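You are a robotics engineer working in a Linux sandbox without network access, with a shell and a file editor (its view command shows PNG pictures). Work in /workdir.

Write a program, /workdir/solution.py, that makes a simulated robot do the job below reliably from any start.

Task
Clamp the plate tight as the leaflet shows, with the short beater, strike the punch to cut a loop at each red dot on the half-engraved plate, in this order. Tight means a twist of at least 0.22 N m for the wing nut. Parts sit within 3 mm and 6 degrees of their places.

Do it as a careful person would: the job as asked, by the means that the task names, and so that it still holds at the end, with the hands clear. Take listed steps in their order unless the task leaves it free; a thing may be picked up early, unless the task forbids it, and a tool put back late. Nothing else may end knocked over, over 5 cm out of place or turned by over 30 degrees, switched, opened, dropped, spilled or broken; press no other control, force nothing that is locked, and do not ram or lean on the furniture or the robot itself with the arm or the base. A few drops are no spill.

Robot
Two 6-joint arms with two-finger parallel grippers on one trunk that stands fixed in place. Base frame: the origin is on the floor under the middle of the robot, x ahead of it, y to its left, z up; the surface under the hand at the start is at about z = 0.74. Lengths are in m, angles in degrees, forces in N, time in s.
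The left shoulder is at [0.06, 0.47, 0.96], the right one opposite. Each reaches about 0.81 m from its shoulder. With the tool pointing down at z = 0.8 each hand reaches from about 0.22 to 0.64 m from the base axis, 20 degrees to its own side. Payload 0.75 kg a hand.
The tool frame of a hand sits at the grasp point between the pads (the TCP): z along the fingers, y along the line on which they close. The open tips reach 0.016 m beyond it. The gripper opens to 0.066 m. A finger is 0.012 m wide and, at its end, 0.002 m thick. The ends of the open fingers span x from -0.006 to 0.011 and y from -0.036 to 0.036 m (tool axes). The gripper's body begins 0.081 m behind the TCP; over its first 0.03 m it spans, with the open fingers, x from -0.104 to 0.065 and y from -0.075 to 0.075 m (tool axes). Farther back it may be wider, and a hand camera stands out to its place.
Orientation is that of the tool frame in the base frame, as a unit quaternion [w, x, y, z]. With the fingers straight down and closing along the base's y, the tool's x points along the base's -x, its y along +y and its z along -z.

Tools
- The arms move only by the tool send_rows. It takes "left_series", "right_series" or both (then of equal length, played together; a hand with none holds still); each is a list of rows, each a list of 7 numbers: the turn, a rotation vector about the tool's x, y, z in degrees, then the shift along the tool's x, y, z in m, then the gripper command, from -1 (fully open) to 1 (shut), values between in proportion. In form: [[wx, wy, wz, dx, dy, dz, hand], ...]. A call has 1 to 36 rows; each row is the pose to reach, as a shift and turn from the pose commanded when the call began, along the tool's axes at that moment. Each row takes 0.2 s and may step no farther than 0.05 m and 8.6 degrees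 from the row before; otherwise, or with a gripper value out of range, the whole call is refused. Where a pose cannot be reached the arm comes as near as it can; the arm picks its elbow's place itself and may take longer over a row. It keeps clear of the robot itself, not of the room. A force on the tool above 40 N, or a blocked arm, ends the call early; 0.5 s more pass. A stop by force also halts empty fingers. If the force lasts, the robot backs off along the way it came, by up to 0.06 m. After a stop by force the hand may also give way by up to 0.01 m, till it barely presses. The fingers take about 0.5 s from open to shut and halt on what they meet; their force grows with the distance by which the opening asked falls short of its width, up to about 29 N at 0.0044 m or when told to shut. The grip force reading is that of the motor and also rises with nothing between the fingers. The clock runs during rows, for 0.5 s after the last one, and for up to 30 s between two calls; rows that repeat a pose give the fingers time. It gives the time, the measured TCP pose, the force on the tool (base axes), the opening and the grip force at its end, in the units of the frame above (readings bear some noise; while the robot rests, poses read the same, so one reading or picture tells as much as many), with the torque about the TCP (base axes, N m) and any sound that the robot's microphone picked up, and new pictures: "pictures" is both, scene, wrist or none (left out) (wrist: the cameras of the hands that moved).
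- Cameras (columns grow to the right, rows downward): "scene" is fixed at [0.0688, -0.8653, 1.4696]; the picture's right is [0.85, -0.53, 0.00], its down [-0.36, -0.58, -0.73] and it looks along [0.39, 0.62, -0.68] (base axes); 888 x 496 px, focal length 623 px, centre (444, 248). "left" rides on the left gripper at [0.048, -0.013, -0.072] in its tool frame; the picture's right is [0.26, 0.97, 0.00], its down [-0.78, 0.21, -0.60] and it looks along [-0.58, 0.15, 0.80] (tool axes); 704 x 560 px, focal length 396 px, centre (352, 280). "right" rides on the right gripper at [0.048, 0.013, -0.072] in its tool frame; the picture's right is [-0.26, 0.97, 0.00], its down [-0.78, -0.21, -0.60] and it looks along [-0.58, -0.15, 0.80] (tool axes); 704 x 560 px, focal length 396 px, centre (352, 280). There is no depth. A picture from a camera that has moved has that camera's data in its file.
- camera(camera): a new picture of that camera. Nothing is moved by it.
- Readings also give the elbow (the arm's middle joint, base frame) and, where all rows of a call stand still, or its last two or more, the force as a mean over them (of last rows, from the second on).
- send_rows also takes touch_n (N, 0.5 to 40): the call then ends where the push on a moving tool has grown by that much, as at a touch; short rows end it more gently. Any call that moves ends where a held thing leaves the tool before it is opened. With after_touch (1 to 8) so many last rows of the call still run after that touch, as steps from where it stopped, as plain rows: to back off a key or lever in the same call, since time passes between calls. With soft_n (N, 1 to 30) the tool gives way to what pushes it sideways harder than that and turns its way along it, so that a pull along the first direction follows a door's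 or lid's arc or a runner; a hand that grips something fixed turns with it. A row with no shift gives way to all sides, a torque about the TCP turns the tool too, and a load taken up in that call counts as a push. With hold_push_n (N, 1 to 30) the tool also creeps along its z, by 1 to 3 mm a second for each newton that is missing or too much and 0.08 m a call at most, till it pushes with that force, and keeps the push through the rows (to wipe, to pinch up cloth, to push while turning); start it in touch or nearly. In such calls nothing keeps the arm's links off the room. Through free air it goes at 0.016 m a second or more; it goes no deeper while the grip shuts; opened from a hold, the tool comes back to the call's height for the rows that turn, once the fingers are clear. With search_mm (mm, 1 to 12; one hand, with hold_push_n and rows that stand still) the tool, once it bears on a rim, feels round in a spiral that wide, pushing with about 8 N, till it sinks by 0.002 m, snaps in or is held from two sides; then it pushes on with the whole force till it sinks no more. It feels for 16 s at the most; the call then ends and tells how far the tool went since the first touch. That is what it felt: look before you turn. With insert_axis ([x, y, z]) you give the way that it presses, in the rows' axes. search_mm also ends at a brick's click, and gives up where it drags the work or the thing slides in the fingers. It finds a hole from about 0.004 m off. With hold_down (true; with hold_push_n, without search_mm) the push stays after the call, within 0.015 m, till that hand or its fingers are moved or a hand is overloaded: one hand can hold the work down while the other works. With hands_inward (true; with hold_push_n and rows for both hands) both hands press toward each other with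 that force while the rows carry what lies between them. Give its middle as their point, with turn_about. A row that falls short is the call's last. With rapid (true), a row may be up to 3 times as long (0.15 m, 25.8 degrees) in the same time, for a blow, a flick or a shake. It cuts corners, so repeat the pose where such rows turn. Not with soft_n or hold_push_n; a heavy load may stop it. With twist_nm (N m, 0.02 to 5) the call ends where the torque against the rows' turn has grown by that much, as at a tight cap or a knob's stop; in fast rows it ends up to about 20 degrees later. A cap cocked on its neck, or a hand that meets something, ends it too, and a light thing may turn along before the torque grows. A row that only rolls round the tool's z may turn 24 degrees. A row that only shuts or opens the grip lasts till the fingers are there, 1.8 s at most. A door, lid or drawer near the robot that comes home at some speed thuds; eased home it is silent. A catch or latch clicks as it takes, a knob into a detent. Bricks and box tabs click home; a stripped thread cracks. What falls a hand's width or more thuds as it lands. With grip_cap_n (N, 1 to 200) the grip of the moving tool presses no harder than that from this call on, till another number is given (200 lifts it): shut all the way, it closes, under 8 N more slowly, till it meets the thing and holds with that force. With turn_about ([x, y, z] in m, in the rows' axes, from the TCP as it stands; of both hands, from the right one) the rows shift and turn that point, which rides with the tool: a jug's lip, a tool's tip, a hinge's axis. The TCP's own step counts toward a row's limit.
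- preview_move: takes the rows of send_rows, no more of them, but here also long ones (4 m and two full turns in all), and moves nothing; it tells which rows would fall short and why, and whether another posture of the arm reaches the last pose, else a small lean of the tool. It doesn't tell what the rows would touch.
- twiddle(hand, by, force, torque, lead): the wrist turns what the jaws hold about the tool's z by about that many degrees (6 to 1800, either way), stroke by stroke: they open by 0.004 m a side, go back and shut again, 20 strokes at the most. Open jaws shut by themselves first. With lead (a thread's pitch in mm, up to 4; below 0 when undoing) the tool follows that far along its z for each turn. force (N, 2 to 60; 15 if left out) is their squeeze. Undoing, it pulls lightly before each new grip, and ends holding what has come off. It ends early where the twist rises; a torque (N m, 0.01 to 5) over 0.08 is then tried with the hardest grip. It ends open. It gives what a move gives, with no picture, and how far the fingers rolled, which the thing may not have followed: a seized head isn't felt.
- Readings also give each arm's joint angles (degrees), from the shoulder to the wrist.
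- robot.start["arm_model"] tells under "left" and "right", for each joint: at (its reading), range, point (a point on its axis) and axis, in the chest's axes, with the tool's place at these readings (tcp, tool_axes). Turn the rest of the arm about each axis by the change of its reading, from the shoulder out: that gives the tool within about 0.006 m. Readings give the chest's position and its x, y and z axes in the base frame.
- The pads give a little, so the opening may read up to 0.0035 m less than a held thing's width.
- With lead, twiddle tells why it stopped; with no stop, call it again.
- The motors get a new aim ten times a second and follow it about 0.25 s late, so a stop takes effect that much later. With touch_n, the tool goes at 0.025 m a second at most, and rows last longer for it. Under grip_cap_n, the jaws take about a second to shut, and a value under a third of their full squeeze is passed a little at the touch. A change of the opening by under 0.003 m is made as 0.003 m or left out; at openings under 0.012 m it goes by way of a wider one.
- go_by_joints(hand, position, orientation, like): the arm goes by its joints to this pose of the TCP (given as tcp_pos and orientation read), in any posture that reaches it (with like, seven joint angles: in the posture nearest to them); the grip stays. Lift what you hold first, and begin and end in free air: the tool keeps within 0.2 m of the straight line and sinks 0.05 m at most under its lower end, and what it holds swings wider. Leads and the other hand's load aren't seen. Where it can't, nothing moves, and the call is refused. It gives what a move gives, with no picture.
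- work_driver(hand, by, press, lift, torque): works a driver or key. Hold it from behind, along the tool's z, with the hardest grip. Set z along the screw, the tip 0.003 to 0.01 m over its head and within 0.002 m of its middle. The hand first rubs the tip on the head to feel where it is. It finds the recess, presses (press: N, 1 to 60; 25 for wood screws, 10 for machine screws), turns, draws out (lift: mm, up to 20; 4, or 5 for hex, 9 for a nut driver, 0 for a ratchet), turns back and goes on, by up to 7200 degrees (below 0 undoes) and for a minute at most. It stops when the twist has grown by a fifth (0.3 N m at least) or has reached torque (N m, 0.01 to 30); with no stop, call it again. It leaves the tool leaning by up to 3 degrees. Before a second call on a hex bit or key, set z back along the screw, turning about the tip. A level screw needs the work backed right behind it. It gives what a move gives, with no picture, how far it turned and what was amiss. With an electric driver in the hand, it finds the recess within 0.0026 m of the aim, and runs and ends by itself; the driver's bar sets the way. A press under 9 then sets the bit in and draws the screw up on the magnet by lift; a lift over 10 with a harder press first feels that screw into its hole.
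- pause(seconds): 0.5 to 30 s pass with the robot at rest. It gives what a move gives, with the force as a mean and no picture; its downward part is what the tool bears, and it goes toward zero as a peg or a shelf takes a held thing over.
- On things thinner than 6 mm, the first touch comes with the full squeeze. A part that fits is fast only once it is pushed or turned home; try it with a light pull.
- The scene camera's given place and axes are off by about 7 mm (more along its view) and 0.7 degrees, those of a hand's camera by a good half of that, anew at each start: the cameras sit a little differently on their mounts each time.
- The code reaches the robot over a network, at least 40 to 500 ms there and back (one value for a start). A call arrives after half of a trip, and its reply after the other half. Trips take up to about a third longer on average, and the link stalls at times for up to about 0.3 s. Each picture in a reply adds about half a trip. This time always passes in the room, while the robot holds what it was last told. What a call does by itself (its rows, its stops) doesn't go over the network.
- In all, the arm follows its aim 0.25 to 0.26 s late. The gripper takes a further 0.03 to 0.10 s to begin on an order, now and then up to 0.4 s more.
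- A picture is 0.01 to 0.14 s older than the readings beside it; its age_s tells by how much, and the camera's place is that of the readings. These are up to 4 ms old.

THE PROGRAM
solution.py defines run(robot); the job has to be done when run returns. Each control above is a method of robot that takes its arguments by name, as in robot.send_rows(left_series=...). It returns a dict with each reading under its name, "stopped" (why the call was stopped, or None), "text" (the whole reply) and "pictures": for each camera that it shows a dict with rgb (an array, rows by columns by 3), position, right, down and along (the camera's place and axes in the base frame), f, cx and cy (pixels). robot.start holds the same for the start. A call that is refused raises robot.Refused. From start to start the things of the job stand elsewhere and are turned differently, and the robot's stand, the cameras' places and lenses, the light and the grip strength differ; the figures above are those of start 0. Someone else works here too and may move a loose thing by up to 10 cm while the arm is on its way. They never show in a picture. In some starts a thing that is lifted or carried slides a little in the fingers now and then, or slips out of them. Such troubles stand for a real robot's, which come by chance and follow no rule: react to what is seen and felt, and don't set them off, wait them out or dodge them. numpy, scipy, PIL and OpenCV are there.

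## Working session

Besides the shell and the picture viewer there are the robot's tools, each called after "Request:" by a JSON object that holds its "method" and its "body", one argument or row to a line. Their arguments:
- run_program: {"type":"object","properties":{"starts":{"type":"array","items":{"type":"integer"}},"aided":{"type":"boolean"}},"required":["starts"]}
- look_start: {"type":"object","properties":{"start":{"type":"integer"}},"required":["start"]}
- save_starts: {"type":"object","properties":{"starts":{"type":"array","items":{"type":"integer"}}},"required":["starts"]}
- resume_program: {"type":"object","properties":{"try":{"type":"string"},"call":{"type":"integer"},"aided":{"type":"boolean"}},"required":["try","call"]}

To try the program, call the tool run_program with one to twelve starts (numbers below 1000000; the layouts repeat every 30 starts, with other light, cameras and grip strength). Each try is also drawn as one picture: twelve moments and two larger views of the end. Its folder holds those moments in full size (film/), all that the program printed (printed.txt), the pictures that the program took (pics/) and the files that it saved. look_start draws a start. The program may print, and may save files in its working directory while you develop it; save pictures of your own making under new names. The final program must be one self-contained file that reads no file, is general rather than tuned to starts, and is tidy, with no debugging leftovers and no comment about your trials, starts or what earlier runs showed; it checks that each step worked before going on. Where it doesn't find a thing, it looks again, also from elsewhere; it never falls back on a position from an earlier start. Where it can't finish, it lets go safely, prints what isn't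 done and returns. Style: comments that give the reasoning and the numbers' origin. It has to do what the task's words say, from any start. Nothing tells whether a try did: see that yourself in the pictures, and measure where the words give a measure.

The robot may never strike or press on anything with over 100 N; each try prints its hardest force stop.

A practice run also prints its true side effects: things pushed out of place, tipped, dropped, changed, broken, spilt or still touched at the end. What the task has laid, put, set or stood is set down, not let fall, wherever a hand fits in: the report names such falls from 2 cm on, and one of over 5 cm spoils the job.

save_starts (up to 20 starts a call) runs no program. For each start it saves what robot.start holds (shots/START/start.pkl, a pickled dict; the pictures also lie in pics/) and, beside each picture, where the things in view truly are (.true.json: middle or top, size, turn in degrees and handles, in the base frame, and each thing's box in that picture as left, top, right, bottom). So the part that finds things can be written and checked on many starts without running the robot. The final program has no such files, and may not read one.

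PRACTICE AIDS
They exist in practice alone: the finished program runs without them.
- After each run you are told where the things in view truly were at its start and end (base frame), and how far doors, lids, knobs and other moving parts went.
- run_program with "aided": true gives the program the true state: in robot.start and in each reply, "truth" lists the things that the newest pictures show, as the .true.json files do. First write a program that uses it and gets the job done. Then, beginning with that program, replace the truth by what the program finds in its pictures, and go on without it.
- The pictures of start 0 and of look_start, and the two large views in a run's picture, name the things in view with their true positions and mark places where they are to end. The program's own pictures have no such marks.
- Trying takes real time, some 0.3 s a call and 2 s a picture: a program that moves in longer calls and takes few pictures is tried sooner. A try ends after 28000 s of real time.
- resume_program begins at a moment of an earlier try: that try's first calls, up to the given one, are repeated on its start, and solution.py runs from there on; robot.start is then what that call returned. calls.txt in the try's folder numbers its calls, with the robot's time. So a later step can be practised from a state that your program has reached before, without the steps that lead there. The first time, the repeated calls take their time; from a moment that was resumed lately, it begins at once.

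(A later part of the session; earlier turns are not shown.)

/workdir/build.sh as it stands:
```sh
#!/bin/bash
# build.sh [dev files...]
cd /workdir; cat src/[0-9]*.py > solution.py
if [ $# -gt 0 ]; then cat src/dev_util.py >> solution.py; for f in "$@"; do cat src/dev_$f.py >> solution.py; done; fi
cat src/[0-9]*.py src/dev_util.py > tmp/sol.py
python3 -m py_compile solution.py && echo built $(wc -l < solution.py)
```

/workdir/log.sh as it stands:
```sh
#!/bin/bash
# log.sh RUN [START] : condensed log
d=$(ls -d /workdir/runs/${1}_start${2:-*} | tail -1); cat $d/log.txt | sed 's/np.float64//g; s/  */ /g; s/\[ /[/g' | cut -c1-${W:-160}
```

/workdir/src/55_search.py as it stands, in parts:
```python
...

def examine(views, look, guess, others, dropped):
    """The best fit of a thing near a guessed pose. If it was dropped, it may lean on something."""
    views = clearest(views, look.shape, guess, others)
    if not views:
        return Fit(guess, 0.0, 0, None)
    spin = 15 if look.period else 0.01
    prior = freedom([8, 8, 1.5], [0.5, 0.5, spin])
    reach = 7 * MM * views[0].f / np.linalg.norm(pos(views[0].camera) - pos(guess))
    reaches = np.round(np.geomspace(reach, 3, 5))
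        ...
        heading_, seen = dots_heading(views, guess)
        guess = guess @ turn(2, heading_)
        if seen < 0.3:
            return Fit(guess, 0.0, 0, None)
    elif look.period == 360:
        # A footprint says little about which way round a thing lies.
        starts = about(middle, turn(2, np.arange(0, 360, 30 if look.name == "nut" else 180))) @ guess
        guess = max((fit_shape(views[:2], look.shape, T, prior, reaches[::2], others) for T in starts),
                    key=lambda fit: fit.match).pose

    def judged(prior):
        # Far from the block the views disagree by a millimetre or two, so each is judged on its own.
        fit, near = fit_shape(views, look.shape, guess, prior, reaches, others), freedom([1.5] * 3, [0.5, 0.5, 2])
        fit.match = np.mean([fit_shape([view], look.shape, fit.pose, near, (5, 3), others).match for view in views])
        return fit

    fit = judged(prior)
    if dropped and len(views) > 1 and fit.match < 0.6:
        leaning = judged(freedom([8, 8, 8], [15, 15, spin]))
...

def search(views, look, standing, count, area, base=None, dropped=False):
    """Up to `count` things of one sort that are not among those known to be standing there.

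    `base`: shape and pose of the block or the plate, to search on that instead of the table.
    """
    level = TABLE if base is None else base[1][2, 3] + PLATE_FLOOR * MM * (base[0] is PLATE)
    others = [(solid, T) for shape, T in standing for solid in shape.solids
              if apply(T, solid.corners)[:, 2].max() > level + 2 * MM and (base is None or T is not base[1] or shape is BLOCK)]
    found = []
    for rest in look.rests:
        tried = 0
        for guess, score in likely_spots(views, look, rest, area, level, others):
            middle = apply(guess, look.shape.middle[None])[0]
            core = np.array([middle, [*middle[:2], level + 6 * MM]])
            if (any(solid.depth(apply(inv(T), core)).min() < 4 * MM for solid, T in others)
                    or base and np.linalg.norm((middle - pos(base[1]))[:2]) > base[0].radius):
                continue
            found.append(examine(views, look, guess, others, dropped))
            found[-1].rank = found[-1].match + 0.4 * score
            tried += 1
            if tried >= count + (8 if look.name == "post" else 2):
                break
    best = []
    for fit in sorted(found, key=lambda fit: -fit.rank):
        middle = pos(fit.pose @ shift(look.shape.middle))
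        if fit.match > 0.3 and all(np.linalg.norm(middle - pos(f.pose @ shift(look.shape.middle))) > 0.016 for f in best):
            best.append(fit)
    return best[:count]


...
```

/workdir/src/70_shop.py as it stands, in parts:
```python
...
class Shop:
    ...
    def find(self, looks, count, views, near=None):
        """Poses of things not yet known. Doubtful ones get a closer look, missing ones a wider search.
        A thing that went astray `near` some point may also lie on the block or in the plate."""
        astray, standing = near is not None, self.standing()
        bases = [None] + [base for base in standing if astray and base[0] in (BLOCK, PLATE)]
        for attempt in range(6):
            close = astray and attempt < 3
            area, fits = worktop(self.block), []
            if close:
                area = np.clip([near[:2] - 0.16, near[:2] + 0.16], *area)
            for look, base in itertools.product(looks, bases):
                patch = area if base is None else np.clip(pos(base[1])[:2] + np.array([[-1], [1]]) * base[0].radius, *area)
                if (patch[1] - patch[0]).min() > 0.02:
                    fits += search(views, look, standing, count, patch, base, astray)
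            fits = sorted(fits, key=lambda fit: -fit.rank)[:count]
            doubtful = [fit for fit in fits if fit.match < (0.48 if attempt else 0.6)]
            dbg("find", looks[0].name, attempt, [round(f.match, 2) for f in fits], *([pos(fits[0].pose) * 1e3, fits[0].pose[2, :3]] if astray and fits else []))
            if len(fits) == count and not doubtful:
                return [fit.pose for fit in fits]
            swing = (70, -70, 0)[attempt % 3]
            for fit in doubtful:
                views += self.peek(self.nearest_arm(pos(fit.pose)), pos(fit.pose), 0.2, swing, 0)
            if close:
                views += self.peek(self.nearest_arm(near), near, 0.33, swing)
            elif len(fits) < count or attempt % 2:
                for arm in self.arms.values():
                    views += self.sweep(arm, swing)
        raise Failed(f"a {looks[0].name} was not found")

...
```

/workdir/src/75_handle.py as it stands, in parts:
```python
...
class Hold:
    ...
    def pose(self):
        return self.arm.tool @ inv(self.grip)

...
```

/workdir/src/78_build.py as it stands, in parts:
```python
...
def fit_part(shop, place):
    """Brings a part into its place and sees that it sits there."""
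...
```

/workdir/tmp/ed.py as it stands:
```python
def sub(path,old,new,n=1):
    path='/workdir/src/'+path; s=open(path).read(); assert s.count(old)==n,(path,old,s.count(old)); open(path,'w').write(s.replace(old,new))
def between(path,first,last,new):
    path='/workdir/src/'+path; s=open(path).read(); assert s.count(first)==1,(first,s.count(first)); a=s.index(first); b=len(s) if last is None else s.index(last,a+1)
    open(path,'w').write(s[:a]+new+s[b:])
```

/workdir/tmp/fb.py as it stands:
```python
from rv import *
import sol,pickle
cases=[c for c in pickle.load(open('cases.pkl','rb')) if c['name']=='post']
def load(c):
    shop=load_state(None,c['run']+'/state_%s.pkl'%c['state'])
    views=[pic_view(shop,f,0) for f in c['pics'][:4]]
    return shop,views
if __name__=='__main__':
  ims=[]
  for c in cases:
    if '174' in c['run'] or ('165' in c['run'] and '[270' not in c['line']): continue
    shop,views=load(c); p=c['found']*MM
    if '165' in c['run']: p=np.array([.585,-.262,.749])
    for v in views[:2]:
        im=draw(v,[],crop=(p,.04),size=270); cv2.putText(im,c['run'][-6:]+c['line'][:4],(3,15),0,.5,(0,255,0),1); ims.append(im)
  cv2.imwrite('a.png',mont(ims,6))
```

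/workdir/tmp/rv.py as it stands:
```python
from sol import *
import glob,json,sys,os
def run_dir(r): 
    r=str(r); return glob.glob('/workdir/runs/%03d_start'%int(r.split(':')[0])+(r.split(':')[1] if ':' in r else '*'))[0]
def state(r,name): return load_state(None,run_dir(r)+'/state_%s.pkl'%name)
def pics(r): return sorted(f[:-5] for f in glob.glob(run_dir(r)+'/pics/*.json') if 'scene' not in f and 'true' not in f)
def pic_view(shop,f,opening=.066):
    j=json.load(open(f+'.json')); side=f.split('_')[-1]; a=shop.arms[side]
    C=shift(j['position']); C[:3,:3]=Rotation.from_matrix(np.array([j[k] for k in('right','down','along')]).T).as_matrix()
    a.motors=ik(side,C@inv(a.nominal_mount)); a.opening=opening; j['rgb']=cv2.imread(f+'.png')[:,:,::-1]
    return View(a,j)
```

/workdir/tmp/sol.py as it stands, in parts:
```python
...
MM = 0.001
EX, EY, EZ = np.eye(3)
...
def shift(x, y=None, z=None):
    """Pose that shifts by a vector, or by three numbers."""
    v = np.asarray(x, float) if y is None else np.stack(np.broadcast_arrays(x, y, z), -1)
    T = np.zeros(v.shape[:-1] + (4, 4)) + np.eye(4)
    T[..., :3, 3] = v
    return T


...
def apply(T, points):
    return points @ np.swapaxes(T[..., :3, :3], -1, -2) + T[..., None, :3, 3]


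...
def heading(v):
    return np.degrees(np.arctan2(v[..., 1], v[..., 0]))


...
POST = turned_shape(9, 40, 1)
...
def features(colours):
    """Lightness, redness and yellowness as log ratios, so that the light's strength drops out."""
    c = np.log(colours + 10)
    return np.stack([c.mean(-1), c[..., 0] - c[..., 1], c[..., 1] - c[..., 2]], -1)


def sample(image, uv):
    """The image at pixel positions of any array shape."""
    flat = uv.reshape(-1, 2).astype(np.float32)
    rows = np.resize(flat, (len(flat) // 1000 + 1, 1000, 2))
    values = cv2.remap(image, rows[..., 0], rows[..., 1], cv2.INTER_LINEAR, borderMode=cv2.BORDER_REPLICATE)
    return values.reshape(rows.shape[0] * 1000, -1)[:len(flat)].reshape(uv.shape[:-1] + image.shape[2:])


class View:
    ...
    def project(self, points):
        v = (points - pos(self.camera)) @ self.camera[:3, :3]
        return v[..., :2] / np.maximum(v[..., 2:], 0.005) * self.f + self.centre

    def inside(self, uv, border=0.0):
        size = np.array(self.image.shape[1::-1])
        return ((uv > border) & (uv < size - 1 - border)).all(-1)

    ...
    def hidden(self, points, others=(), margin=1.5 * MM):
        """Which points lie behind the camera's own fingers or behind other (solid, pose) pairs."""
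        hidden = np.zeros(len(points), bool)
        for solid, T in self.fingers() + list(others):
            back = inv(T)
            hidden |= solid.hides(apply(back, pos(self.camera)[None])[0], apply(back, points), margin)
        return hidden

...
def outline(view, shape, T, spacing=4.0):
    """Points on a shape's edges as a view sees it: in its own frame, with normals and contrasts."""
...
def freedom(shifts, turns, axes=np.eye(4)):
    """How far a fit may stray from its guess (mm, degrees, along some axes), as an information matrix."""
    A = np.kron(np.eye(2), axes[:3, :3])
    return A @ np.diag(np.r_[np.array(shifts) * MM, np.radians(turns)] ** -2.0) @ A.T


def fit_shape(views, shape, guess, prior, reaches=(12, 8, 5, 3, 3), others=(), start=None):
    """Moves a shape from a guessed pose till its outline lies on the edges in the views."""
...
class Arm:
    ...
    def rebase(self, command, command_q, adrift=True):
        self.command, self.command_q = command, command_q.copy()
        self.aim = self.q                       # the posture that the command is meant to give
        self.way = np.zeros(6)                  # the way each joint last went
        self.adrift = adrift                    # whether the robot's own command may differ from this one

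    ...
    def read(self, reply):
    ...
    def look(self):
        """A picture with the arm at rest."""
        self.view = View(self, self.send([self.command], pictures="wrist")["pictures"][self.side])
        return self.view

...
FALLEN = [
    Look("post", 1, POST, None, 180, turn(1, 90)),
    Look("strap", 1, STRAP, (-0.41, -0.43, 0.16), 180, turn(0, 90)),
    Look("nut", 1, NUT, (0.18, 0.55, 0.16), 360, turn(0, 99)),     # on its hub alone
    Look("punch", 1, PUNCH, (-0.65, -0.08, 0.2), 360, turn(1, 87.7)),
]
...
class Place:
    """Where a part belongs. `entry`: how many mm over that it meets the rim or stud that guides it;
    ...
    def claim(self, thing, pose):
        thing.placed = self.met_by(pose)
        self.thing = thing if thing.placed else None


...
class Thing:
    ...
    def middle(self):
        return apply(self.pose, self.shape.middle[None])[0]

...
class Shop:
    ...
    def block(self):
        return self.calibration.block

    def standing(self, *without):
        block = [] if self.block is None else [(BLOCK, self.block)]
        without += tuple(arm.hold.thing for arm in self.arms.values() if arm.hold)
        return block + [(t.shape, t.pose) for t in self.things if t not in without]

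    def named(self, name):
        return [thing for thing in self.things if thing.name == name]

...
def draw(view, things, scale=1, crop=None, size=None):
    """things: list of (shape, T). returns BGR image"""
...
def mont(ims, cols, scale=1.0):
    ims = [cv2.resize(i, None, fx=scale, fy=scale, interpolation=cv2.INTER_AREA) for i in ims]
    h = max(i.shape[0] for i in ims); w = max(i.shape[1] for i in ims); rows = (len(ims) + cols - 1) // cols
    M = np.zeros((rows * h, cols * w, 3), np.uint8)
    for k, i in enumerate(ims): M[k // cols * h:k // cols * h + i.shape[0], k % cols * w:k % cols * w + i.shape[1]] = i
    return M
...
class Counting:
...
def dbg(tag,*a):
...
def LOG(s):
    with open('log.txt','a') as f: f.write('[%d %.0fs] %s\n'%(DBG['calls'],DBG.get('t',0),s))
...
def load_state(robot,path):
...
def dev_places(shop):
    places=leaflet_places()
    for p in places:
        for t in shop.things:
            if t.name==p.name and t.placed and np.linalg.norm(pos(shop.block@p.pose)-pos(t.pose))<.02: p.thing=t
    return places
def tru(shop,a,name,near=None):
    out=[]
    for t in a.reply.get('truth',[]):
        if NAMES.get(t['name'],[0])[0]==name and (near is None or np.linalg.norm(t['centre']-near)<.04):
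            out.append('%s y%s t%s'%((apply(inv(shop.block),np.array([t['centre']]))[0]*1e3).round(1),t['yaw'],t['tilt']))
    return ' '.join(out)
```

```bash
cd /workdir/tmp; cp ../src/55_search.py s55_old.py; cat > e17.py <<'EOF'
from ed import *
S='../src/55_search.py'
between(S,'''    def judged(prior):''','''def search(views''','''    elif look.period and not look.colour:
        # The gleam along a lying post, or its shadow, can pass for one of its flanks.
        starts = shift(np.outer([0, 4, -4, 8, -8], np.cross(guess[:3, 2], EZ)) * MM) @ guess
        guess = max((fit_shape(views[:2], look.shape, T, prior, reaches[2:], others) for T in starts),
                    key=lambda fit: fit.match).pose

    def judged(prior):
        # Far from the block the views disagree by a millimetre or two, so each is judged on its own.
        fit, near = fit_shape(views, look.shape, guess, prior, reaches, others), freedom([1.5] * 3, [0.5, 0.5, 2])
        matches = np.array([fit_shape([view], look.shape, fit.pose, near, (5, 3), others).match for view in views])
        fit.match = matches.mean()
        if dropped and look.name == "post":
            # Any two parallel edges look like a lying post, so it has to show itself, and in two views.
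            weights = np.array([steel_in_sight(view, look.shape, fit.pose, others) for view in views])
            fit.match = np.sort(matches * weights)[-2:].sum() / 2
        return fit

    fit = judged(prior)
    if dropped and len(views) > 1 and fit.match < 0.6:
        leaning = judged(freedom([8, 8, 8], [15, 15, spin]))
        if leaning.match > fit.match + 0.15:
            return leaning
    return fit


''')
sub(S,'''                    key=lambda fit: fit.match).pose

    elif''','''                    key=lambda fit: fit.match).pose
    elif''')
sub(S,'''def examine(''','''def steel_in_sight(view, shape, T, others):
    """One if most of a shape is in sight and as grey as the table, and down to zero as it is not.
    Steel's tint stays within 0.05 of the table's; wood and brass differ by 0.1 and more."""
    rim, core = apply(T, outline(view, shape, T)[0]), apply(T, (shape.corners + shape.middle) / 2)
    shown = (view.inside(view.project(rim), 4) & ~view.hidden(rim, others, 4 * MM)).mean()
    tint = np.median(features(sample(view.image, view.project(core))) - view.arm.table_colour, 0)[1:]
    return min(shown / 0.7, 1) * np.interp(abs(tint).max(), [0.06, 0.14], [1, 0])


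def examine(''')
EOF
python3 e17.py; cd ..; ./build.sh r; cd tmp; time python3 fc.py 2>&1 | cut -c1-130
```

```text
built 3252
058_start117 [322 [ 380. -144.  740.] [array([ 324., -197.]), array([ 379., -144.])]
    [ 380. -144.  759.] up m0.72 s1.03 v1.00 c-0.03,-0.04 v1.00 c-0.04,-0.05
    [ 325. -197.  760.] up m0.75 s0.84 v1.00 c-0.03,-0.04 v0.78 c-0.04,-0.05
    [356. -96. 749.] LY m0.34 s0.36 v1.00 c-0.00,-0.02 v0.67 c-0.01,-0.02
    [ 555. -315.  749.] LY m0.26 s0.51 v0.54 c0.02,0.01
/058_start93 [377 [429.  23. 749.] [array([ 495., -357.]), array([ 556., -348.])]
    [420.  41. 750.] LY m0.55 s0.76 v0.97 c-0.01,-0.03 v0.98 c-0.02,-0.04
    [418.  51. 760.] up m0.36 s0.35 v1.00 c-0.02,-0.03 v1.00 c-0.02,-0.02
    [426.  36. 760.] up m0.34 s0.25 v1.00 c-0.01,-0.02 v1.00 c-0.01,-0.02
    [299.  59. 749.] LY m0.22 s0.47 v0.71 c0.00,0.01
/058_start93 [433 [ 585. -376.  749.] [array([ 556., -348.])]
    [ 570. -363.  749.] LY m0.66 s0.83 v0.85 c-0.01,-0.02 v1.00 c-0.01,-0.03
    [ 574. -366.  760.] up m0.45 s0.37 v0.77 c-0.01,-0.02 v1.00 c-0.01,-0.03
    [ 561. -352.  760.] up m0.42 s0.36 v1.00 c-0.01,-0.02 v1.00 c-0.01,-0.04
    [ 742. -286.  749.] LY m0.18 s0.37 v1.00 c-0.01,-0.02
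/058_start93 [453 [ 478. -373.  749.] [array([ 556., -348.])]
    [ 479. -354.  750.] LY m0.72 s0.90 v1.00 c-0.02,-0.03 v1.00 c-0.02,-0.04
    [ 476. -342.  760.] up m0.34 s0.28 v1.00 c-0.02,-0.05 v1.00 c-0.03,-0.08
    [ 475. -360.  760.] up m0.27 s0.37 v1.00 c-0.02,-0.04 v1.00 c-0.03,-0.07
    [ 403. -492.  750.] LY m0.27 s0.32 v0.64 c0.01,0.01 v0.76 c0.01,0.01
/058_start99 [179 [ 545. -379.  740.] [array([ 544., -381.]), array([ 618., -104.])]
    [ 545. -380.  760.] up m0.65 s0.70 v1.00 c-0.01,-0.03 v1.00 c-0.01,-0.05
    [ 551. -389.  749.] LY m0.45 s0.53 v1.00 c-0.01,-0.02 v1.00 c0.01,0.02
    [ 557. -411.  749.] LY m0.33 s0.38 v1.00 c0.00,0.02 v0.70 c0.01,0.01
    [ 376. -488.  749.] LY m0.17 s0.34 v0.97 c-0.00,-0.01
/058_start99 [198 [ 568. -418.  749.] [array([ 544., -381.]), array([ 618., -104.])]
    [ 556. -402.  749.] LY m0.66 s0.70 v0.80 c-0.00,-0.01 v1.00 c-0.01,-0.02
    [ 548. -391.  760.] up m0.47 s0.32 v1.00 c-0.00,-0.02 v1.00 c-0.01,-0.02
    [ 564. -412.  760.] up m0.30 s0.49 v1.00 c-0.00,-0.02 v0.34 c0.00,-0.01
    [ 387. -492.  749.] LY m0.16 s0.33 v1.00 c-0.00,-0.01
083_start155 [231 [ 493. -390.  749.] [array([ 330., -389.]), array([ 546., -312.]), array([ 487., -386.])]
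    [ 509. -378.  749.] LY m0.77 s1.03 v1.00 c-0.00,-0.04 v1.00 c-0.01,-0.02
    [ 546. -315.  759.] up m0.78 s0.92 v1.00 c-0.02,-0.03 v0.60 c-0.02,-0.05
    [ 550. -326.  749.] LY m0.33 s0.58 v1.00 c-0.01,-0.00 v0.43 c-0.00,-0.01
    [ 434. -379.  748.] LY m0.29 s0.40 v1.00 c0.00,0.01 v1.00 c0.01,0.01
083_start164 [264 [ 465. -500.  740.] [array([345., -21.]), array([ 637., -235.]), array([ 471., -486.])]
    [ 464. -501.  760.] up m0.66 s0.58 v1.00 c-0.02,-0.02 v1.00 c-0.04,-0.04
    [ 313. -619.  749.] LY m0.19 s0.67 v1.00 c-0.01,-0.01
    [ 328. -621.  748.] LY m0.25 s0.44 v0.94 c-0.02,-0.01 v0.44 c-0.02,-0.01
    [ 463. -624.  749.] LY m0.17 s0.44 v1.00 c-0.01,0.00
083_start164 [283 [ 462. -500.  740.] [array([345., -21.]), array([ 637., -235.]), array([ 471., -486.])]
    [ 461. -500.  760.] up m0.62 s0.58 v1.00 c-0.03,-0.02 v1.00 c-0.03,-0.04
    [ 313. -620.  749.] LY m0.19 s0.67 v1.00 c-0.02,-0.01
    [ 326. -621.  748.] LY m0.25 s0.44 v0.98 c-0.02,-0.00 v0.44 c-0.01,-0.01
    [ 299. -605.  749.] LY m0.18 s0.46 v1.00 c-0.01,-0.01
083_start164 [337 [337. -15. 749.] [array([345., -21.]), array([ 637., -235.])]
    [328.   3. 749.] LY m0.67 s0.89 v1.00 c-0.03,-0.04 v1.00 c-0.05,-0.07
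    [330.  -5. 761.] up m0.39 s0.47 v1.00 c-0.03,-0.03 v1.00 c-0.04,-0.05
    [293. -42. 749.] LY m0.30 s0.41 v0.97 c-0.02,-0.02 v1.00 c-0.01,-0.03
    [292. -65. 749.] LY m0.29 s0.40 v1.00 c-0.01,-0.02 v0.86 c-0.02,-0.03
083_start164 [356 [359.  82. 749.] [array([345., -21.]), array([ 637., -235.])]
    [340.  90. 749.] LY m0.64 s0.87 v1.00 c-0.03,-0.03 v1.00 c-0.03,-0.03
    [331.  95. 760.] up m0.38 s0.35 v1.00 c-0.02,-0.03 v1.00 c-0.03,-0.03
    [296.  93. 748.] LY m0.31 s0.37 v1.00 c-0.01,-0.02 v1.00 c-0.01,-0.00
    [296. 115. 748.] LY m0.29 s0.34 v1.00 c-0.02,-0.01 v1.00 c-0.01,0.00
083_start165 [270 [ 589. -461.  749.] [array([ 559., -305.]), array([ 622., -293.])]
    [ 587. -270.  748.] LY m0.47 s0.99 v1.00 c-0.00,-0.01 v1.00 c-0.01,-0.03
    [ 621. -293.  760.] up m0.45 s0.70 v1.00 c-0.01,-0.01
    [ 573. -274.  760.] up m0.36 s0.43 v1.00 c-0.01,-0.03 v1.00 c-0.01,-0.04
    [ 598. -283.  749.] LY m0.32 s0.38 v1.00 c-0.00,-0.01 v0.95 c-0.00,-0.01
083_start165 [291 [ 779. -528.  749.] [array([ 559., -305.]), array([ 622., -293.])]
    [ 573. -477.  749.] LY m0.27 s0.28 v0.55 c0.04,0.09 v0.53 c0.05,0.07
    [ 620. -467.  749.] LY m0.24 s0.28 v1.00 c0.01,0.02 v1.00 c0.01,0.02
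    [ 620. -329.  760.] up m0.09 s0.64 v1.00 c0.01,0.01
    [ 632. -328.  749.] LY m0.12 s0.41 v1.00 c0.01,0.02
083_start165 [300 [ 650. -584.  739.] [array([ 559., -305.]), array([ 622., -293.])]
    [ 598. -578.  749.] LY m0.18 s0.28 v0.82 c0.01,0.01
    [ 712. -584.  749.] LY m0.21 s0.16 v0.73 c0.00,0.01 v1.00 c0.00,0.00
    [ 618. -578.  749.] LY m0.16 s0.30 v1.00 c0.00,0.01
    [ 673. -584.  749.] LY m0.21 s0.17 v1.00 c0.00,0.01 v0.64 c0.00,0.01
083_start165 [390 [ 632. -326.  749.] [array([ 559., -305.]), array([ 622., -293.])]
    [ 624. -309.  749.] LY m0.26 s0.89 v1.00 c0.02,0.03
    [ 583. -282.  749.] LY m0.27 s0.82 v0.73 c0.01,0.06
    [ 621. -297.  760.] up m0.34 s0.46 v1.00 c0.00,0.01
    [ 610. -452.  749.] LY m0.29 s0.48 v0.56 c0.05,0.08 v0.51 c0.05,0.07
083_start165 [488 [564.  90. 801.] [array([ 559., -305.]), array([ 622., -293.])]
    [621. -94. 748.] LY m0.28 s0.35 v0.83 c-0.00,0.01 v1.00 c-0.00,0.00
    [648. -62. 749.] LY m0.24 s0.36 v0.65 c0.00,0.00 v1.00 c0.00,-0.00
    [640. -73. 749.] LY m0.26 s0.29 v0.70 c-0.00,0.01 v1.00 c0.00,-0.01
    [624. 133. 779.] LY m0.16 s0.44 v1.00 c-0.00,-0.00
083_start174 [301 [666. -14. 749.] [array([ 492., -123.]), array([ 631., -244.]), array([ 617., -185.])]
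    [ 619. -188.  760.] up m0.46 s0.94 v1.00 c-0.00,-0.02
    [ 623. -198.  749.] LY m0.33 s0.81 v1.00 c-0.01,-0.01
    [724.  81. 749.] LY m0.33 s0.37 v0.97 c0.01,0.00 v1.00 c0.00,0.00
    [ 522. -119.  780.] LY m0.24 s0.49 v1.00 c0.00,0.01
083_start174 [315 [569.  89. 802.] [array([ 492., -123.]), array([ 631., -244.]), array([ 617., -185.])]
    [651.  91. 779.] LY m0.15 s0.45 v1.00 c0.00,-0.00
    [565.  86. 802.] LY m0.00 s0.78 v1.00 c0.24,0.20 v0.02 c0.22,0.18
    [582.  63. 802.] LY m0.00 s0.75 v1.00 c0.26,0.22
    [504.  68. 812.] up m0.00 s0.75 v1.00 c0.10,0.17
083_start174 [325 [675. -15. 749.] [array([ 492., -123.]), array([ 631., -244.]), array([ 617., -185.])]
    [ 522. -118.  780.] LY m0.19 s0.52 v1.00 c-0.00,0.01
    [ 618. -187.  760.] up m0.00 s0.90 v0.00 c-0.00,-0.02
    [ 494. -125.  760.] up m0.00 s0.85 v0.54 c0.18,0.10
    [ 623. -197.  749.] LY m0.00 s0.81 v0.00 c-0.01,-0.02
real	1m48.195s
user	1m47.352s
sys	0m0.759s
```

```bash
cd /workdir/tmp; cat > fd.py <<'EOF'
from fb import *
ims=[]
for c in cases:
    if not ('165' in c['run'] and c['line'][1:4]=='270' or '93' in c['run'] and c['line'][1:4]=='377'): continue
    shop,views=load(c); views=views[:2]
    p=np.array([.585,-.266,.749]) if '165' in c['run'] else np.array([.42,.041,.749])
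    loose=[t for t in shop.named('post') if not t.placed]
    shop.things=[t for t in shop.things if t is not loose[0]]
    print(shop.block[:3,3],apply(shop.block,np.array([[79.3,-297.1,-21.1]])*MM))
    f=sol.search(views,FALLEN[0],shop.standing(),1,np.array([p[:2]-.03,p[:2]+.03]),None,True)[0]
    print(f.match,apply(f.pose,POST.middle[None])*1e3,heading(f.pose[:3,2]))
    for v in views:
        ims+= [draw(v,[],crop=(p,.04),size=330),draw(v,[(POST,f.pose)],crop=(p,.04),size=330)]
cv2.imwrite('a.png',mont(ims,4))
EOF
python3 fd.py
```

```text
[ 0.51 -0.11  0.77] [[ 0.58 -0.41  0.75]]
0.5461194029850747 [[419.91  40.67 749.93]] 113.64221176112468
[0.51 0.04 0.77] [[ 0.58 -0.26  0.75]]
0.4735558889722431 [[ 587.08 -269.72  748.12]] 58.21603366233779
```

View /workdir/tmp/a.png

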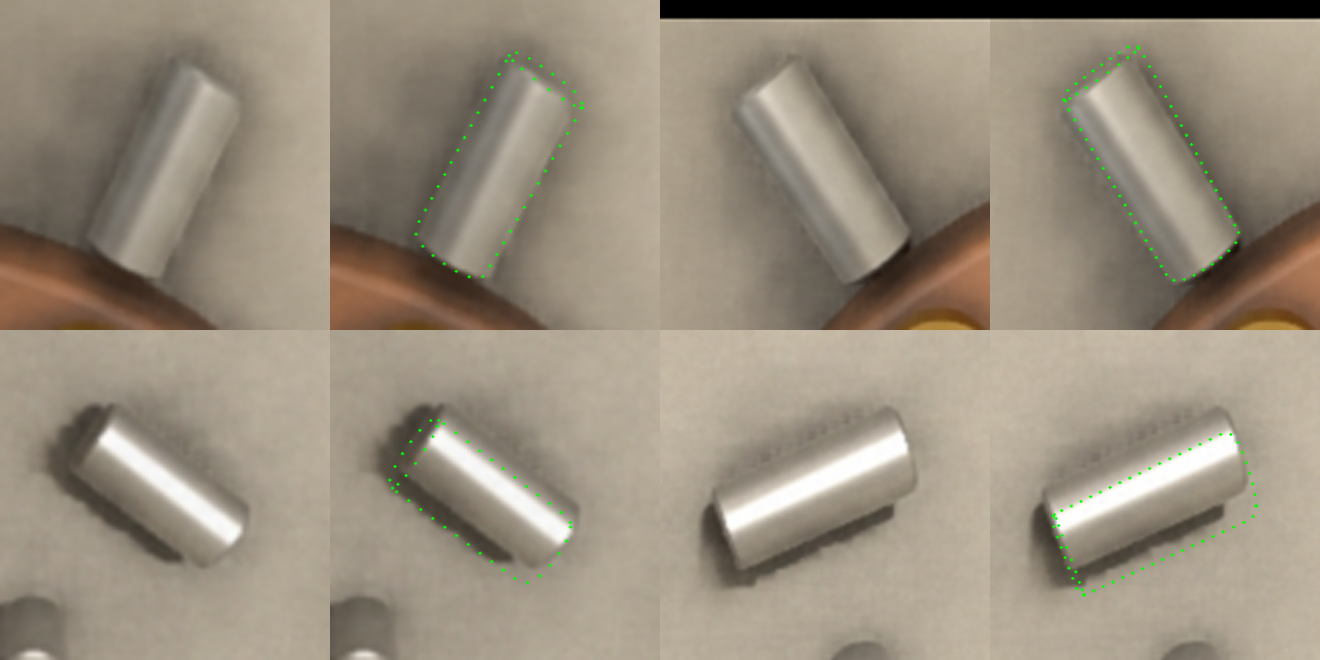

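```bash
cd /workdir/tmp; cat > fe.py <<'EOF'
from fb import *
for c in cases:
    if not ('165' in c['run'] and c['line'][1:4]=='270'): continue
    shop,views=load(c); views=views[:2]
    p=np.array([.585,-.266,.749])
    loose=[t for t in shop.named('post') if not t.placed]
    shop.things=[t for t in shop.things if t is not loose[0]]
    f=sol.search(views,FALLEN[0],shop.standing(),1,np.array([p[:2]-.03,p[:2]+.03]),None,True)[0]
    prior=freedom([8,8,1.5],[.5,.5,15]); ims=[]
    for d in range(-2,11,2):
        T=shift(-d*MM*np.cross(f.pose[:3,2],EZ))@f.pose
        g=fit_shape(views,POST,T,prior,(5,4,3),[])
        near=freedom([1.5]*3,[.5,.5,2])
        print(d,apply(g.pose,POST.middle[None])*1e3,g.match,g.count,[fit_shape([v],POST,g.pose,near,(5,3)).match for v in views],views[0].grain)
        if d in(6,8): ims+=[draw(v,[(POST,g.pose)],crop=(p,.04),size=330) for v in views]
cv2.imwrite('a.png',mont(ims,4))
EOF
python3 fe.py
```

```text
-2 [[ 587.21 -269.75  747.61]] 0.4807692307692308 104 [np.float64(0.5348837209302325), np.float64(0.4426229508196721)] 0.00564909
0 [[ 587.21 -269.74  747.62]] 0.4807692307692308 104 [np.float64(0.5348837209302325), np.float64(0.4426229508196721)] 0.00564909
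2 [[ 586.28 -269.04  747.53]] 0.4230769230769231 104 [np.float64(0.4186046511627907), np.float64(0.5081967213114754)] 0.00564909
4 [[ 585.14 -268.65  747.45]] 0.45714285714285713 105 [np.float64(0.5348837209302325), np.float64(0.7096774193548387)] 0.00564909
6 [[ 582.27 -266.8   747.61]] 0.4095238095238095 105 [np.float64(0.4186046511627907), np.float64(0.5645161290322581)] 0.00564909
8 [[ 581.15 -266.09  748.1 ]] 0.40625 96 [np.float64(0.2558139534883721), np.float64(0.5283018867924528)] 0.00564909
10 [[ 577.94 -264.43  748.05]] 0.4166666666666667 96 [np.float64(0.23255813953488372), np.float64(0.5094339622641509)] 0.00564909
```

View /workdir/tmp/a.png

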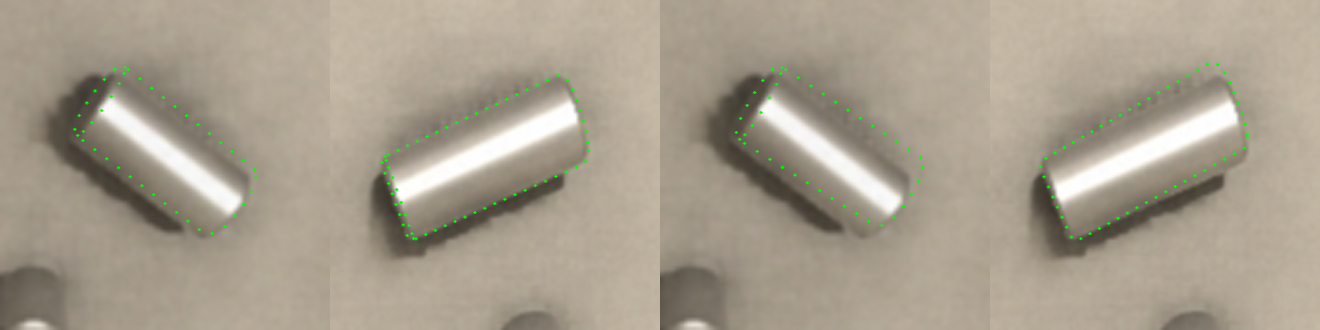

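```bash
cd /workdir/tmp; cat > e18.py <<'EOF'
from ed import *
S='../src/55_search.py'
between(S,'''    elif look.period and not look.colour:''','''
    def judged(prior):''','')
sub('../src/70_shop.py','fit.match < (0.48 if attempt else 0.6)]','fit.match < np.interp(attempt, [0, 1, 4], [0.6, 0.48, 0.42])]')
EOF
python3 e18.py; cd ..; ./build.sh r; grep -n -A22 'elif look.period == 360' src/55_search.py; cat > src/dev_p.py <<'EOF'

import traceback,os
def run(robot):
    try:
        robot=Counting(robot)
        shop=load_state(robot,'/workdir/runs/083_start174/state_p2.pkl')
        for a in shop.arms.values(): a.read(robot.start); a.rebase(a.reported,a.motors)
        places=dev_places(shop)
        global start_station
        real=start_station; n=[0]; claim=Place.claim
        def bad(self,thing,pose):
            claim(self,thing,pose); n[0]+=1
            dbg('truth',tru(shop,shop.arms['left'],thing.name,thing.middle))
            if n[0] in (1,5,9): thing.placed=False; self.thing=None; FORCE[0]=True
        FORCE=[False]
        def fake(*a):
            s=real(*a)
            if FORCE[0]: dbg('least',s.least); s.least=np.inf; FORCE[0]=False
            return s
        Place.claim=bad; start_station=fake
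        for p in places[3:10]: fit_part(shop,p)
    except Exception: LOG(traceback.format_exc()); raise
EOF
./build.sh p
```

```text
built 3247
171:    elif look.period == 360:
172-        # A footprint says little about which way round a thing lies.
173-        starts = about(middle, turn(2, np.arange(0, 360, 30 if look.name == "nut" else 180))) @ guess
174-        guess = max((fit_shape(views[:2], look.shape, T, prior, reaches[::2], others) for T in starts),
175-                    key=lambda fit: fit.match).pose
176-
177-    def judged(prior):
178-        # Far from the block the views disagree by a millimetre or two, so each is judged on its own.
179-        fit, near = fit_shape(views, look.shape, guess, prior, reaches, others), freedom([1.5] * 3, [0.5, 0.5, 2])
180-        matches = np.array([fit_shape([view], look.shape, fit.pose, near, (5, 3), others).match for view in views])
181-        fit.match = matches.mean()
182-        if dropped and look.name == "post":
183-            # Any two parallel edges look like a lying post, so it has to show itself, and in two views.
184-            weights = np.array([steel_in_sight(view, look.shape, fit.pose, others) for view in views])
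185-            fit.match = np.sort(matches * weights)[-2:].sum() / 2
186-        return fit
187-
188-    fit = judged(prior)
189-    if dropped and len(views) > 1 and fit.match < 0.6:
190-        leaning = judged(freedom([8, 8, 8], [15, 15, spin]))
191-        if leaning.match > fit.match + 0.15:
192-            return leaning
193-    return fit
built 3246
```

Request:
{"method": "resume_program", "body": {
  "try": "083_start174",
  "call": 218,
  "aided": true
}}

```text
start 174: the program ran to its end; ended at 1651 s after 537 calls; force stops 0; side effects: none; picture: runs/084_start174/film.png
truly, at the start (base frame, m): round anvil middle [0.444, 0.498, 0.749], turned 166.0 degrees; leather ring middle [0.608, 0.298, 0.749], turned 88.0 degrees; half-engraved plate middle [0.401, 0.306, 0.754], turned -86.0 degrees; heel post middle [0.63, -0.24, 0.76], turned 43.0 degrees; clamp strap middle [0.525, -0.321, 0.746], turned -131.0 degrees; heel post middle [0.616, -0.181, 0.76], turned -90.0 degrees; clamp strap middle [0.375, -0.129, 0.746], turned 111.0 degrees; heel post middle [0.492, -0.12, 0.76], turned -177.0 degrees; clamp strap middle [0.54, -0.217, 0.746], turned -175.0 degrees; wing nut middle [0.688, -0.365, 0.747], turned 100.0 degrees; wing nut middle [0.372, -0.195, 0.747], turned 180.0 degrees; wing nut middle [0.649, -0.116, 0.747], turned 126.0 degrees; short beater middle [0.525, -0.476, 0.762], turned 150.0 degrees
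truly, at the end (base frame, m): leather ring middle [0.506, 0.039, 0.779], turned 63.0 degrees; half-engraved plate middle [0.507, 0.038, 0.796], turned -88.0 degrees; heel post middle [0.64, 0.04, 0.79], turned 3.0 degrees; clamp strap middle [0.613, 0.04, 0.816], turned 2.0 degrees; heel post middle [0.437, -0.077, 0.79], turned -34.0 degrees; clamp strap middle [0.451, -0.053, 0.816], turned 62.0 degrees; heel post middle [0.437, 0.157, 0.79], turned 35.0 degrees; clamp strap middle [0.452, 0.133, 0.816], turned 122.0 degrees; wing nut middle [0.688, -0.365, 0.747], turned 100.0 degrees; wing nut middle [0.613, 0.04, 0.842], turned 150.0 degrees; wing nut middle [0.649, -0.116, 0.747], turned 126.0 degrees; short beater middle [0.525, -0.476, 0.762], turned 150.0 degrees; leaflet middle [0.829, 0.051, 0.873], turned -94.0 degrees; teal punch middle [0.565, 0.454, 0.806], turned -52.0 degrees; punch stand middle [0.564, 0.456, 0.761], turned -52.0 degrees
trouble: stopped in row 5 (right hand): the held thing left the tool; the commanded pose is now the measured one
```

```bash
cd /workdir; W=150 ./log.sh 084 174 | grep -v "line_up\|descend\|lifted\|width" | head -120
```

```text
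[218 471s] plan post right False 1.627 8.647 56 37 38
[219 501s] anchor [0.16 0.31 -0.18 -0.11 0.1 -0.01]
[221 507s] anchor [0. 0. 0. 0. 0. 0.]
[223 512s] take post m0.70/115 [-1. 0.1 0.9] #28
[228 521s] at [0.63 -0.23 0.39] [-0.49 1.84 -0.95] 16.728699
[232 532s] held post m0.89/110 #29
[243 548s] down 0.4297
[246 553s] plan post left True 4.52 4.52 0 48 48
[249 566s] take post m0.87/138 [-0.6 1.3 0.6] #30
[256 578s] at [0.99 -0.35 0.19] [1.59 2.45 -1.62] 25.14732
[262 587s] at [0.15 -0.02 0.82] [-0.03 2.41 -1.63] 25.14732
[269 603s] align post m0.86/72 m0.87/107 [-0.5 -0.3 -0.07] [27.29 -0.65 28.09] #31
[273 610s] align post m0.83/42 m0.32/72 [-0.5 -0.3 -0.07] [27.03 -0.03 27.45] #32
[278 617s] align post m0.90/39 m0.30/76 [-0.5 -0.3 -0.07] [26.24 -0.11 27.96] #33
[287 631s] align post m0.86/50 m0.46/79 [-0.27 -0.14 -0.13] [25.73 -0.19 28.14] #34
[289 634s] press 10.84 6.7 [-2.2 0.7 4. ] [-2.74 1.07]
[290 637s] press 10.84 6.7 [1.3 2.5 3.5] [-1.97 -2.25]
[291 640s] press 10.7 6.7 [1.7 1.3 5.1] [-1.8 -2.43]
[292 643s] press 10.52 6.7 [3.2 -0.8 1.7] [-0.87 1.02]
[294 648s] press 10.2 6.7 [0.5 0. 4.7] [-3.17 -1.68]
[295 651s] press 10.15 6.7 [-1.6 2.6 5.8] [-2.18 -3.49]
[301 662s] align post m0.92/86 m0.78/120 [-0.29 -0. 0.16] [26.76 -0.26 27.34] #35
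[305 668s] align post m0.89/36 m0.42/72 [-0.29 -0. 0.16] [24.79 -0.04 28.04] #36
[312 679s] align post m0.86/35 m0.40/78 [-0.29 -0. 0.16] [24.73 0.02 28.25] #37
[321 693s] align post m0.89/55 m0.47/86 [-0.04 -0.13 -0.09] [26.29 -0.13 28.87] #38
[325 699s] press 8.726 6.7 [-0.8 0.5 1.8] [-0.58 1.07]
[327 703s] press 8.505 6.7 [-6. 7.9 2.7] [-1.36 1.39]
[328 706s] press 4.572 6.7 [-5.7 9.2 2.5] [-1.97 1.17]
[329 708s] press 0.6306 2.8 [6.1 -8.7 -2.9] [-1.47 0.31]
[329 708s] seat 0.6306 [6.1 -8.7 -2.9]
[333 716s] inspect post m0.78/65 m0.91/91 [0.69 0.23 0.56 0.5 1.54 0.01] #39
[333 716s] met post [0.43 -0.19 -0.28] 1.732 -10.01
[333 716s] truth [133.2 3.9 19.6] y3.0 t0
[333 716s] least inf
[333 716s] RETAKE post
[339 726s] at [-0.2 -0.12 -0.32] [-0.88 -1.48 -1.72] 3
[350 746s] align post m0.75/91 m0.82/120 [-0.21 -0.02 0.37] [29.43 -1.74 23.68] #40
[355 755s] align post m0.95/22 m0.35/68 [-0.21 -0.02 0.37] [25.66 0.08 30.05] #41
[359 761s] align post m0.84/49 m0.55/82 [-0.14 -0.09 0.16] [24.51 0.14 29.4 ] #42
[361 764s] align post m0.94/50 m0.61/103 [0.3 -0.21 0.05] [24.73 0.05 28.84] #43
[363 767s] press 7.198 6.7 [0.8 -1.2 2.1] [0.07 0.11]
[364 770s] press 0.9076 6.7 [-4.6 6.7 1.4] [0.17 0.67]
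[364 770s] seat 0.9076 [-4.6 6.7 1.4]
[368 777s] inspect post m0.87/38 m0.79/94 [0.79 0.29 0.94 0.62 2.02 0.01] #44
[368 777s] met post [0. 0.19 0.18] 0.4204 -10
[368 777s] truth [133.2 3.9 19.6] y3.0 t0
[368 777s] plan post right False 1.523 4.072 17 29 30
[371 807s] take post m0.82/130 [0.2 -0.9 -0.3] #45
[376 816s] at [0.08 -0.16 -0.61] [0.86 -0.83 1.89] 1.6970634
[383 825s] at [0.47 0.25 -0.19] [-1.45 0.3 -0.4 ] 1.6970634
[385 829s] TEXT stopped in row 5 (right hand): the held thing left the tool; the commanded pose is now the measured one
[385 829s] TROUBLE stopped in row 5 (right hand): the held thing left the tool; the commanded pose is now the measured one
[388 833s] dropped post [0.49 -0.12 0.77] [133.2 3.9 19.6] y3.0 t0 [110.2 -217.2 -10.4] y-90.0 t0 [-15.1 -156.7 -10.4] y-170.0 t0 #46
[389 835s] anchor [0.01 0.01 -0.05 -0.25 0.32 0.19]
[394 846s] find post 0 [(0.87)] [492.18 -123.3 740.13] [-0. 0. 1.]
[394 846s] plan post right False 1.469 4.013 15 20 20
[396 873s] take post m0.91/116 [-0.8 -1.1 1.6] #47
[402 882s] at [0.73 0.36 -0.34] [-0.33 -0.6 1.26] 12.022436
[406 893s] held post m0.99/91 #48
[409 898s] down -0.3614
[412 903s] plan post left True 0.04298 0.04298 0 0 0
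[415 919s] take post m0.77/87 [0.1 1.9 -1. ] #49
[421 929s] at [-0.36 0.3 -0.05] [0.06 1.36 -0.09] 15.9408455
[428 946s] align post m0.91/101 m0.82/78 [0.09 -0.35 -0.18] [4.37 -0.08 30.89] #50
[432 952s] align post m0.92/95 m0.69/91 [0.27 -0.13 -0.18] [4.26 -0.07 31.2 ] #51
[434 954s] align post m0.91/95 m0.74/92 [0.25 0.01 -0.28] [4.27 -0.06 31.2 ] #52
[438 960s] press 3.786 6.7 [0.5 -0.7 2.9] [-0.09 0.24]
[439 962s] press -0.02652 2.8 [1.2 -1.6 11.1] [-0.15 0.15]
[439 962s] seat -0.02652 [1.2 -1.6 11.1]
[443 969s] inspect post m0.98/61 m0.79/133 [0.53 0.57 0.85 0.82 0.78 0.01] #53
[443 969s] met post [0.25 -0.14 -1.34] 0.4841 177.5
[443 969s] truth [-70.2 120. 19.6] y35.0 t0
[443 969s] plan post right True 0.5447 0.5447 0 20 20
[446 987s] take post m0.70/111 [-0.1 0.1 0.4] #54
[450 994s] at [0.21 -0.32 0.12] [0.08 0. -0.12] 16.86722
[462 1015s] align post m0.79/102 m0.83/121 [-0.34 -0.67 0.41] [13.07 -0.07 31.29] #55
[467 1022s] align post m0.77/102 m0.81/130 [-0.37 -0.56 0.4 ] [13.21 0.02 31.14] #56
[470 1026s] press 6.366 6.7 [0. -0.7 3.2] [-0.77 -0.13]
[471 1028s] press -0.04414 4.366 [0.9 0.2 5.6] [-0.25 0.04]
[471 1028s] seat -0.04414 [0.9 0.2 5.6]
[475 1035s] inspect post m0.77/83 m0.84/149 [0.33 0.67 0.57 0.75 0.54 0.01] #57
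[475 1035s] met post [-0.26 -0.09 0.28] 0.1504 -155
[475 1035s] truth 
[475 1035s] plan strap right False 0.06767 10.77 187 0 0
[477 1059s] take strap m0.99/175 [-0.3 -0.6 -0.4] #58
[483 1069s] at [-0.05 -0.43 -0.23] [0.4 -0.66 -1.81] 2.847612
[487 1079s] held strap m0.87/126 #59
[490 1084s] down 1.007
[493 1089s] plan strap right False 4.289 9.871 177 30 30
[495 1110s] take strap m0.91/129 [0.3 -1.8 -0.1] #60
[500 1119s] at [0.11 -0.11 -0.1 ] [0.51 -0.36 -0.07] 1.5226603
[505 1134s] held strap m0.99/80 #61
[512 1145s] down 0.0323
[515 1150s] plan strap left True 3.082 3.082 0 44 44
[518 1164s] take strap m0.82/125 [-0.8 -3.1 0.2] #62
[523 1173s] at [-0.2 -0.34 -0.35] [0.28 -1.59 0.33] 1.5382767
[529 1190s] ADRIFT left 0.01 [-0.07 -0.37 -1.9 -0.08 -0.7 0.81] [-48. 61. 35. 39. 55. -63.]
[530 1191s] anchor [0. -0. -0.09 -0.02 0.08 0.13]
[533 1195s] align strap m1.00/79 m0.80/101 [0.01 -0.3 0.24] [-2.75 0.52 28.21] #63
[538 1204s] align strap m0.99/79 m0.83/106 [0. -0.46 0.08] [-2.86 0.46 28.4 ] #64
[541 1208s] align strap m0.99/79 m0.73/64 [-0.15 -0.34 0.21] [-2.83 0.4 28.38] #65
[544 1212s] press 27.59 25.6 [3.4 -3.4 2. ] [0.01 2.27]
[546 1217s] press 25.89 25.6 [4.1 -1.1 -0.6] [1.55 1.13]
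[547 1220s] press 21.23 25.6 [9.8 -7.5 0.9] [1.56 1.28]
[548 1222s] press 16.01 19.23 [-2.9 2.6 3. ] [1.86 0.38]
[549 1224s] press 8.17 14.01 [-4. 4.4 1.9] [1.88 1.09]
[550 1225s] press 1.844 6.17 [-0.6 2.4 0.3] [2.02 0.9 ]
[551 1227s] press -0.4494 2.8 [-1.8 1.5 3.1] [2.28 0.35]
[551 1227s] seat -0.4494 [-1.8 1.5 3.1]
[555 1233s] inspect strap m0.89/72 m0.91/65 [0.73 0.16 0.64 1.32 0.8 0.27] #66
[555 1233s] met strap [0.17 0.22 0.03] 1.908 0.1627
[555 1233s] truth [106.2 3.8 45.6] y2.0 t0
[555 1233s] least 2.844
[555 1233s] RETAKE strap
[564 1248s] at [0.57 -0.37 -0.17] [-0.49 0.12 -2.88] 3
[571 1261s] align strap m0.97/72 m0.76/98 [0.03 -0.75 0.34] [-7.3 0.35 27.44] #67
[577 1270s] align strap m0.97/72 m0.90/72 [-0.02 -0.4 0.24] [-7.38 0.3 27.5 ] #68
[580 1274s] align strap m1.00/71 m0.90/73 [-0.24 -0.47 0.02] [-7.36 0.29 27.48] #69
[583 1279s] press 27.28 25.6 [-3.4 3.5 3.3] [0.54 0.41]
[584 1282s] press 22.3 25.6 [-9.5 14. 0.9] [1.51 1.38]
```

```bash
cd /workdir; W=150 ./log.sh 084 174 | grep -v "line_up\|descend\|lifted\|width" | tail -n +121 | grep "met\|RETAKE\|TROUBLE\|PIVOT\|truth\|Error"; cp -r src tmp/src_bak_s16; ./build.sh r
```

```text
[591 1294s] met strap [0.28 0.03 0.25] 1.371 -0.1895
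[591 1294s] truth [106.2 3.8 45.6] y2.0 t0
[640 1428s] met strap [-0.45 -0.74 0.84] 1.44 -179.7
[640 1428s] truth [-55.1 96.1 45.6] y122.0 t0
[670 1491s] met strap [-0.25 -0.49 0.04] 1.058 180
[670 1491s] truth 
[712 1580s] met nut [-0.29 -0.4 -0.06] 0.823 150.4
[712 1580s] truth 
[712 1580s] RETAKE nut
[755 1651s] met nut [-0.39 -0.43 0.23] 1.033 149.4
[755 1651s] truth 
built 3247
```

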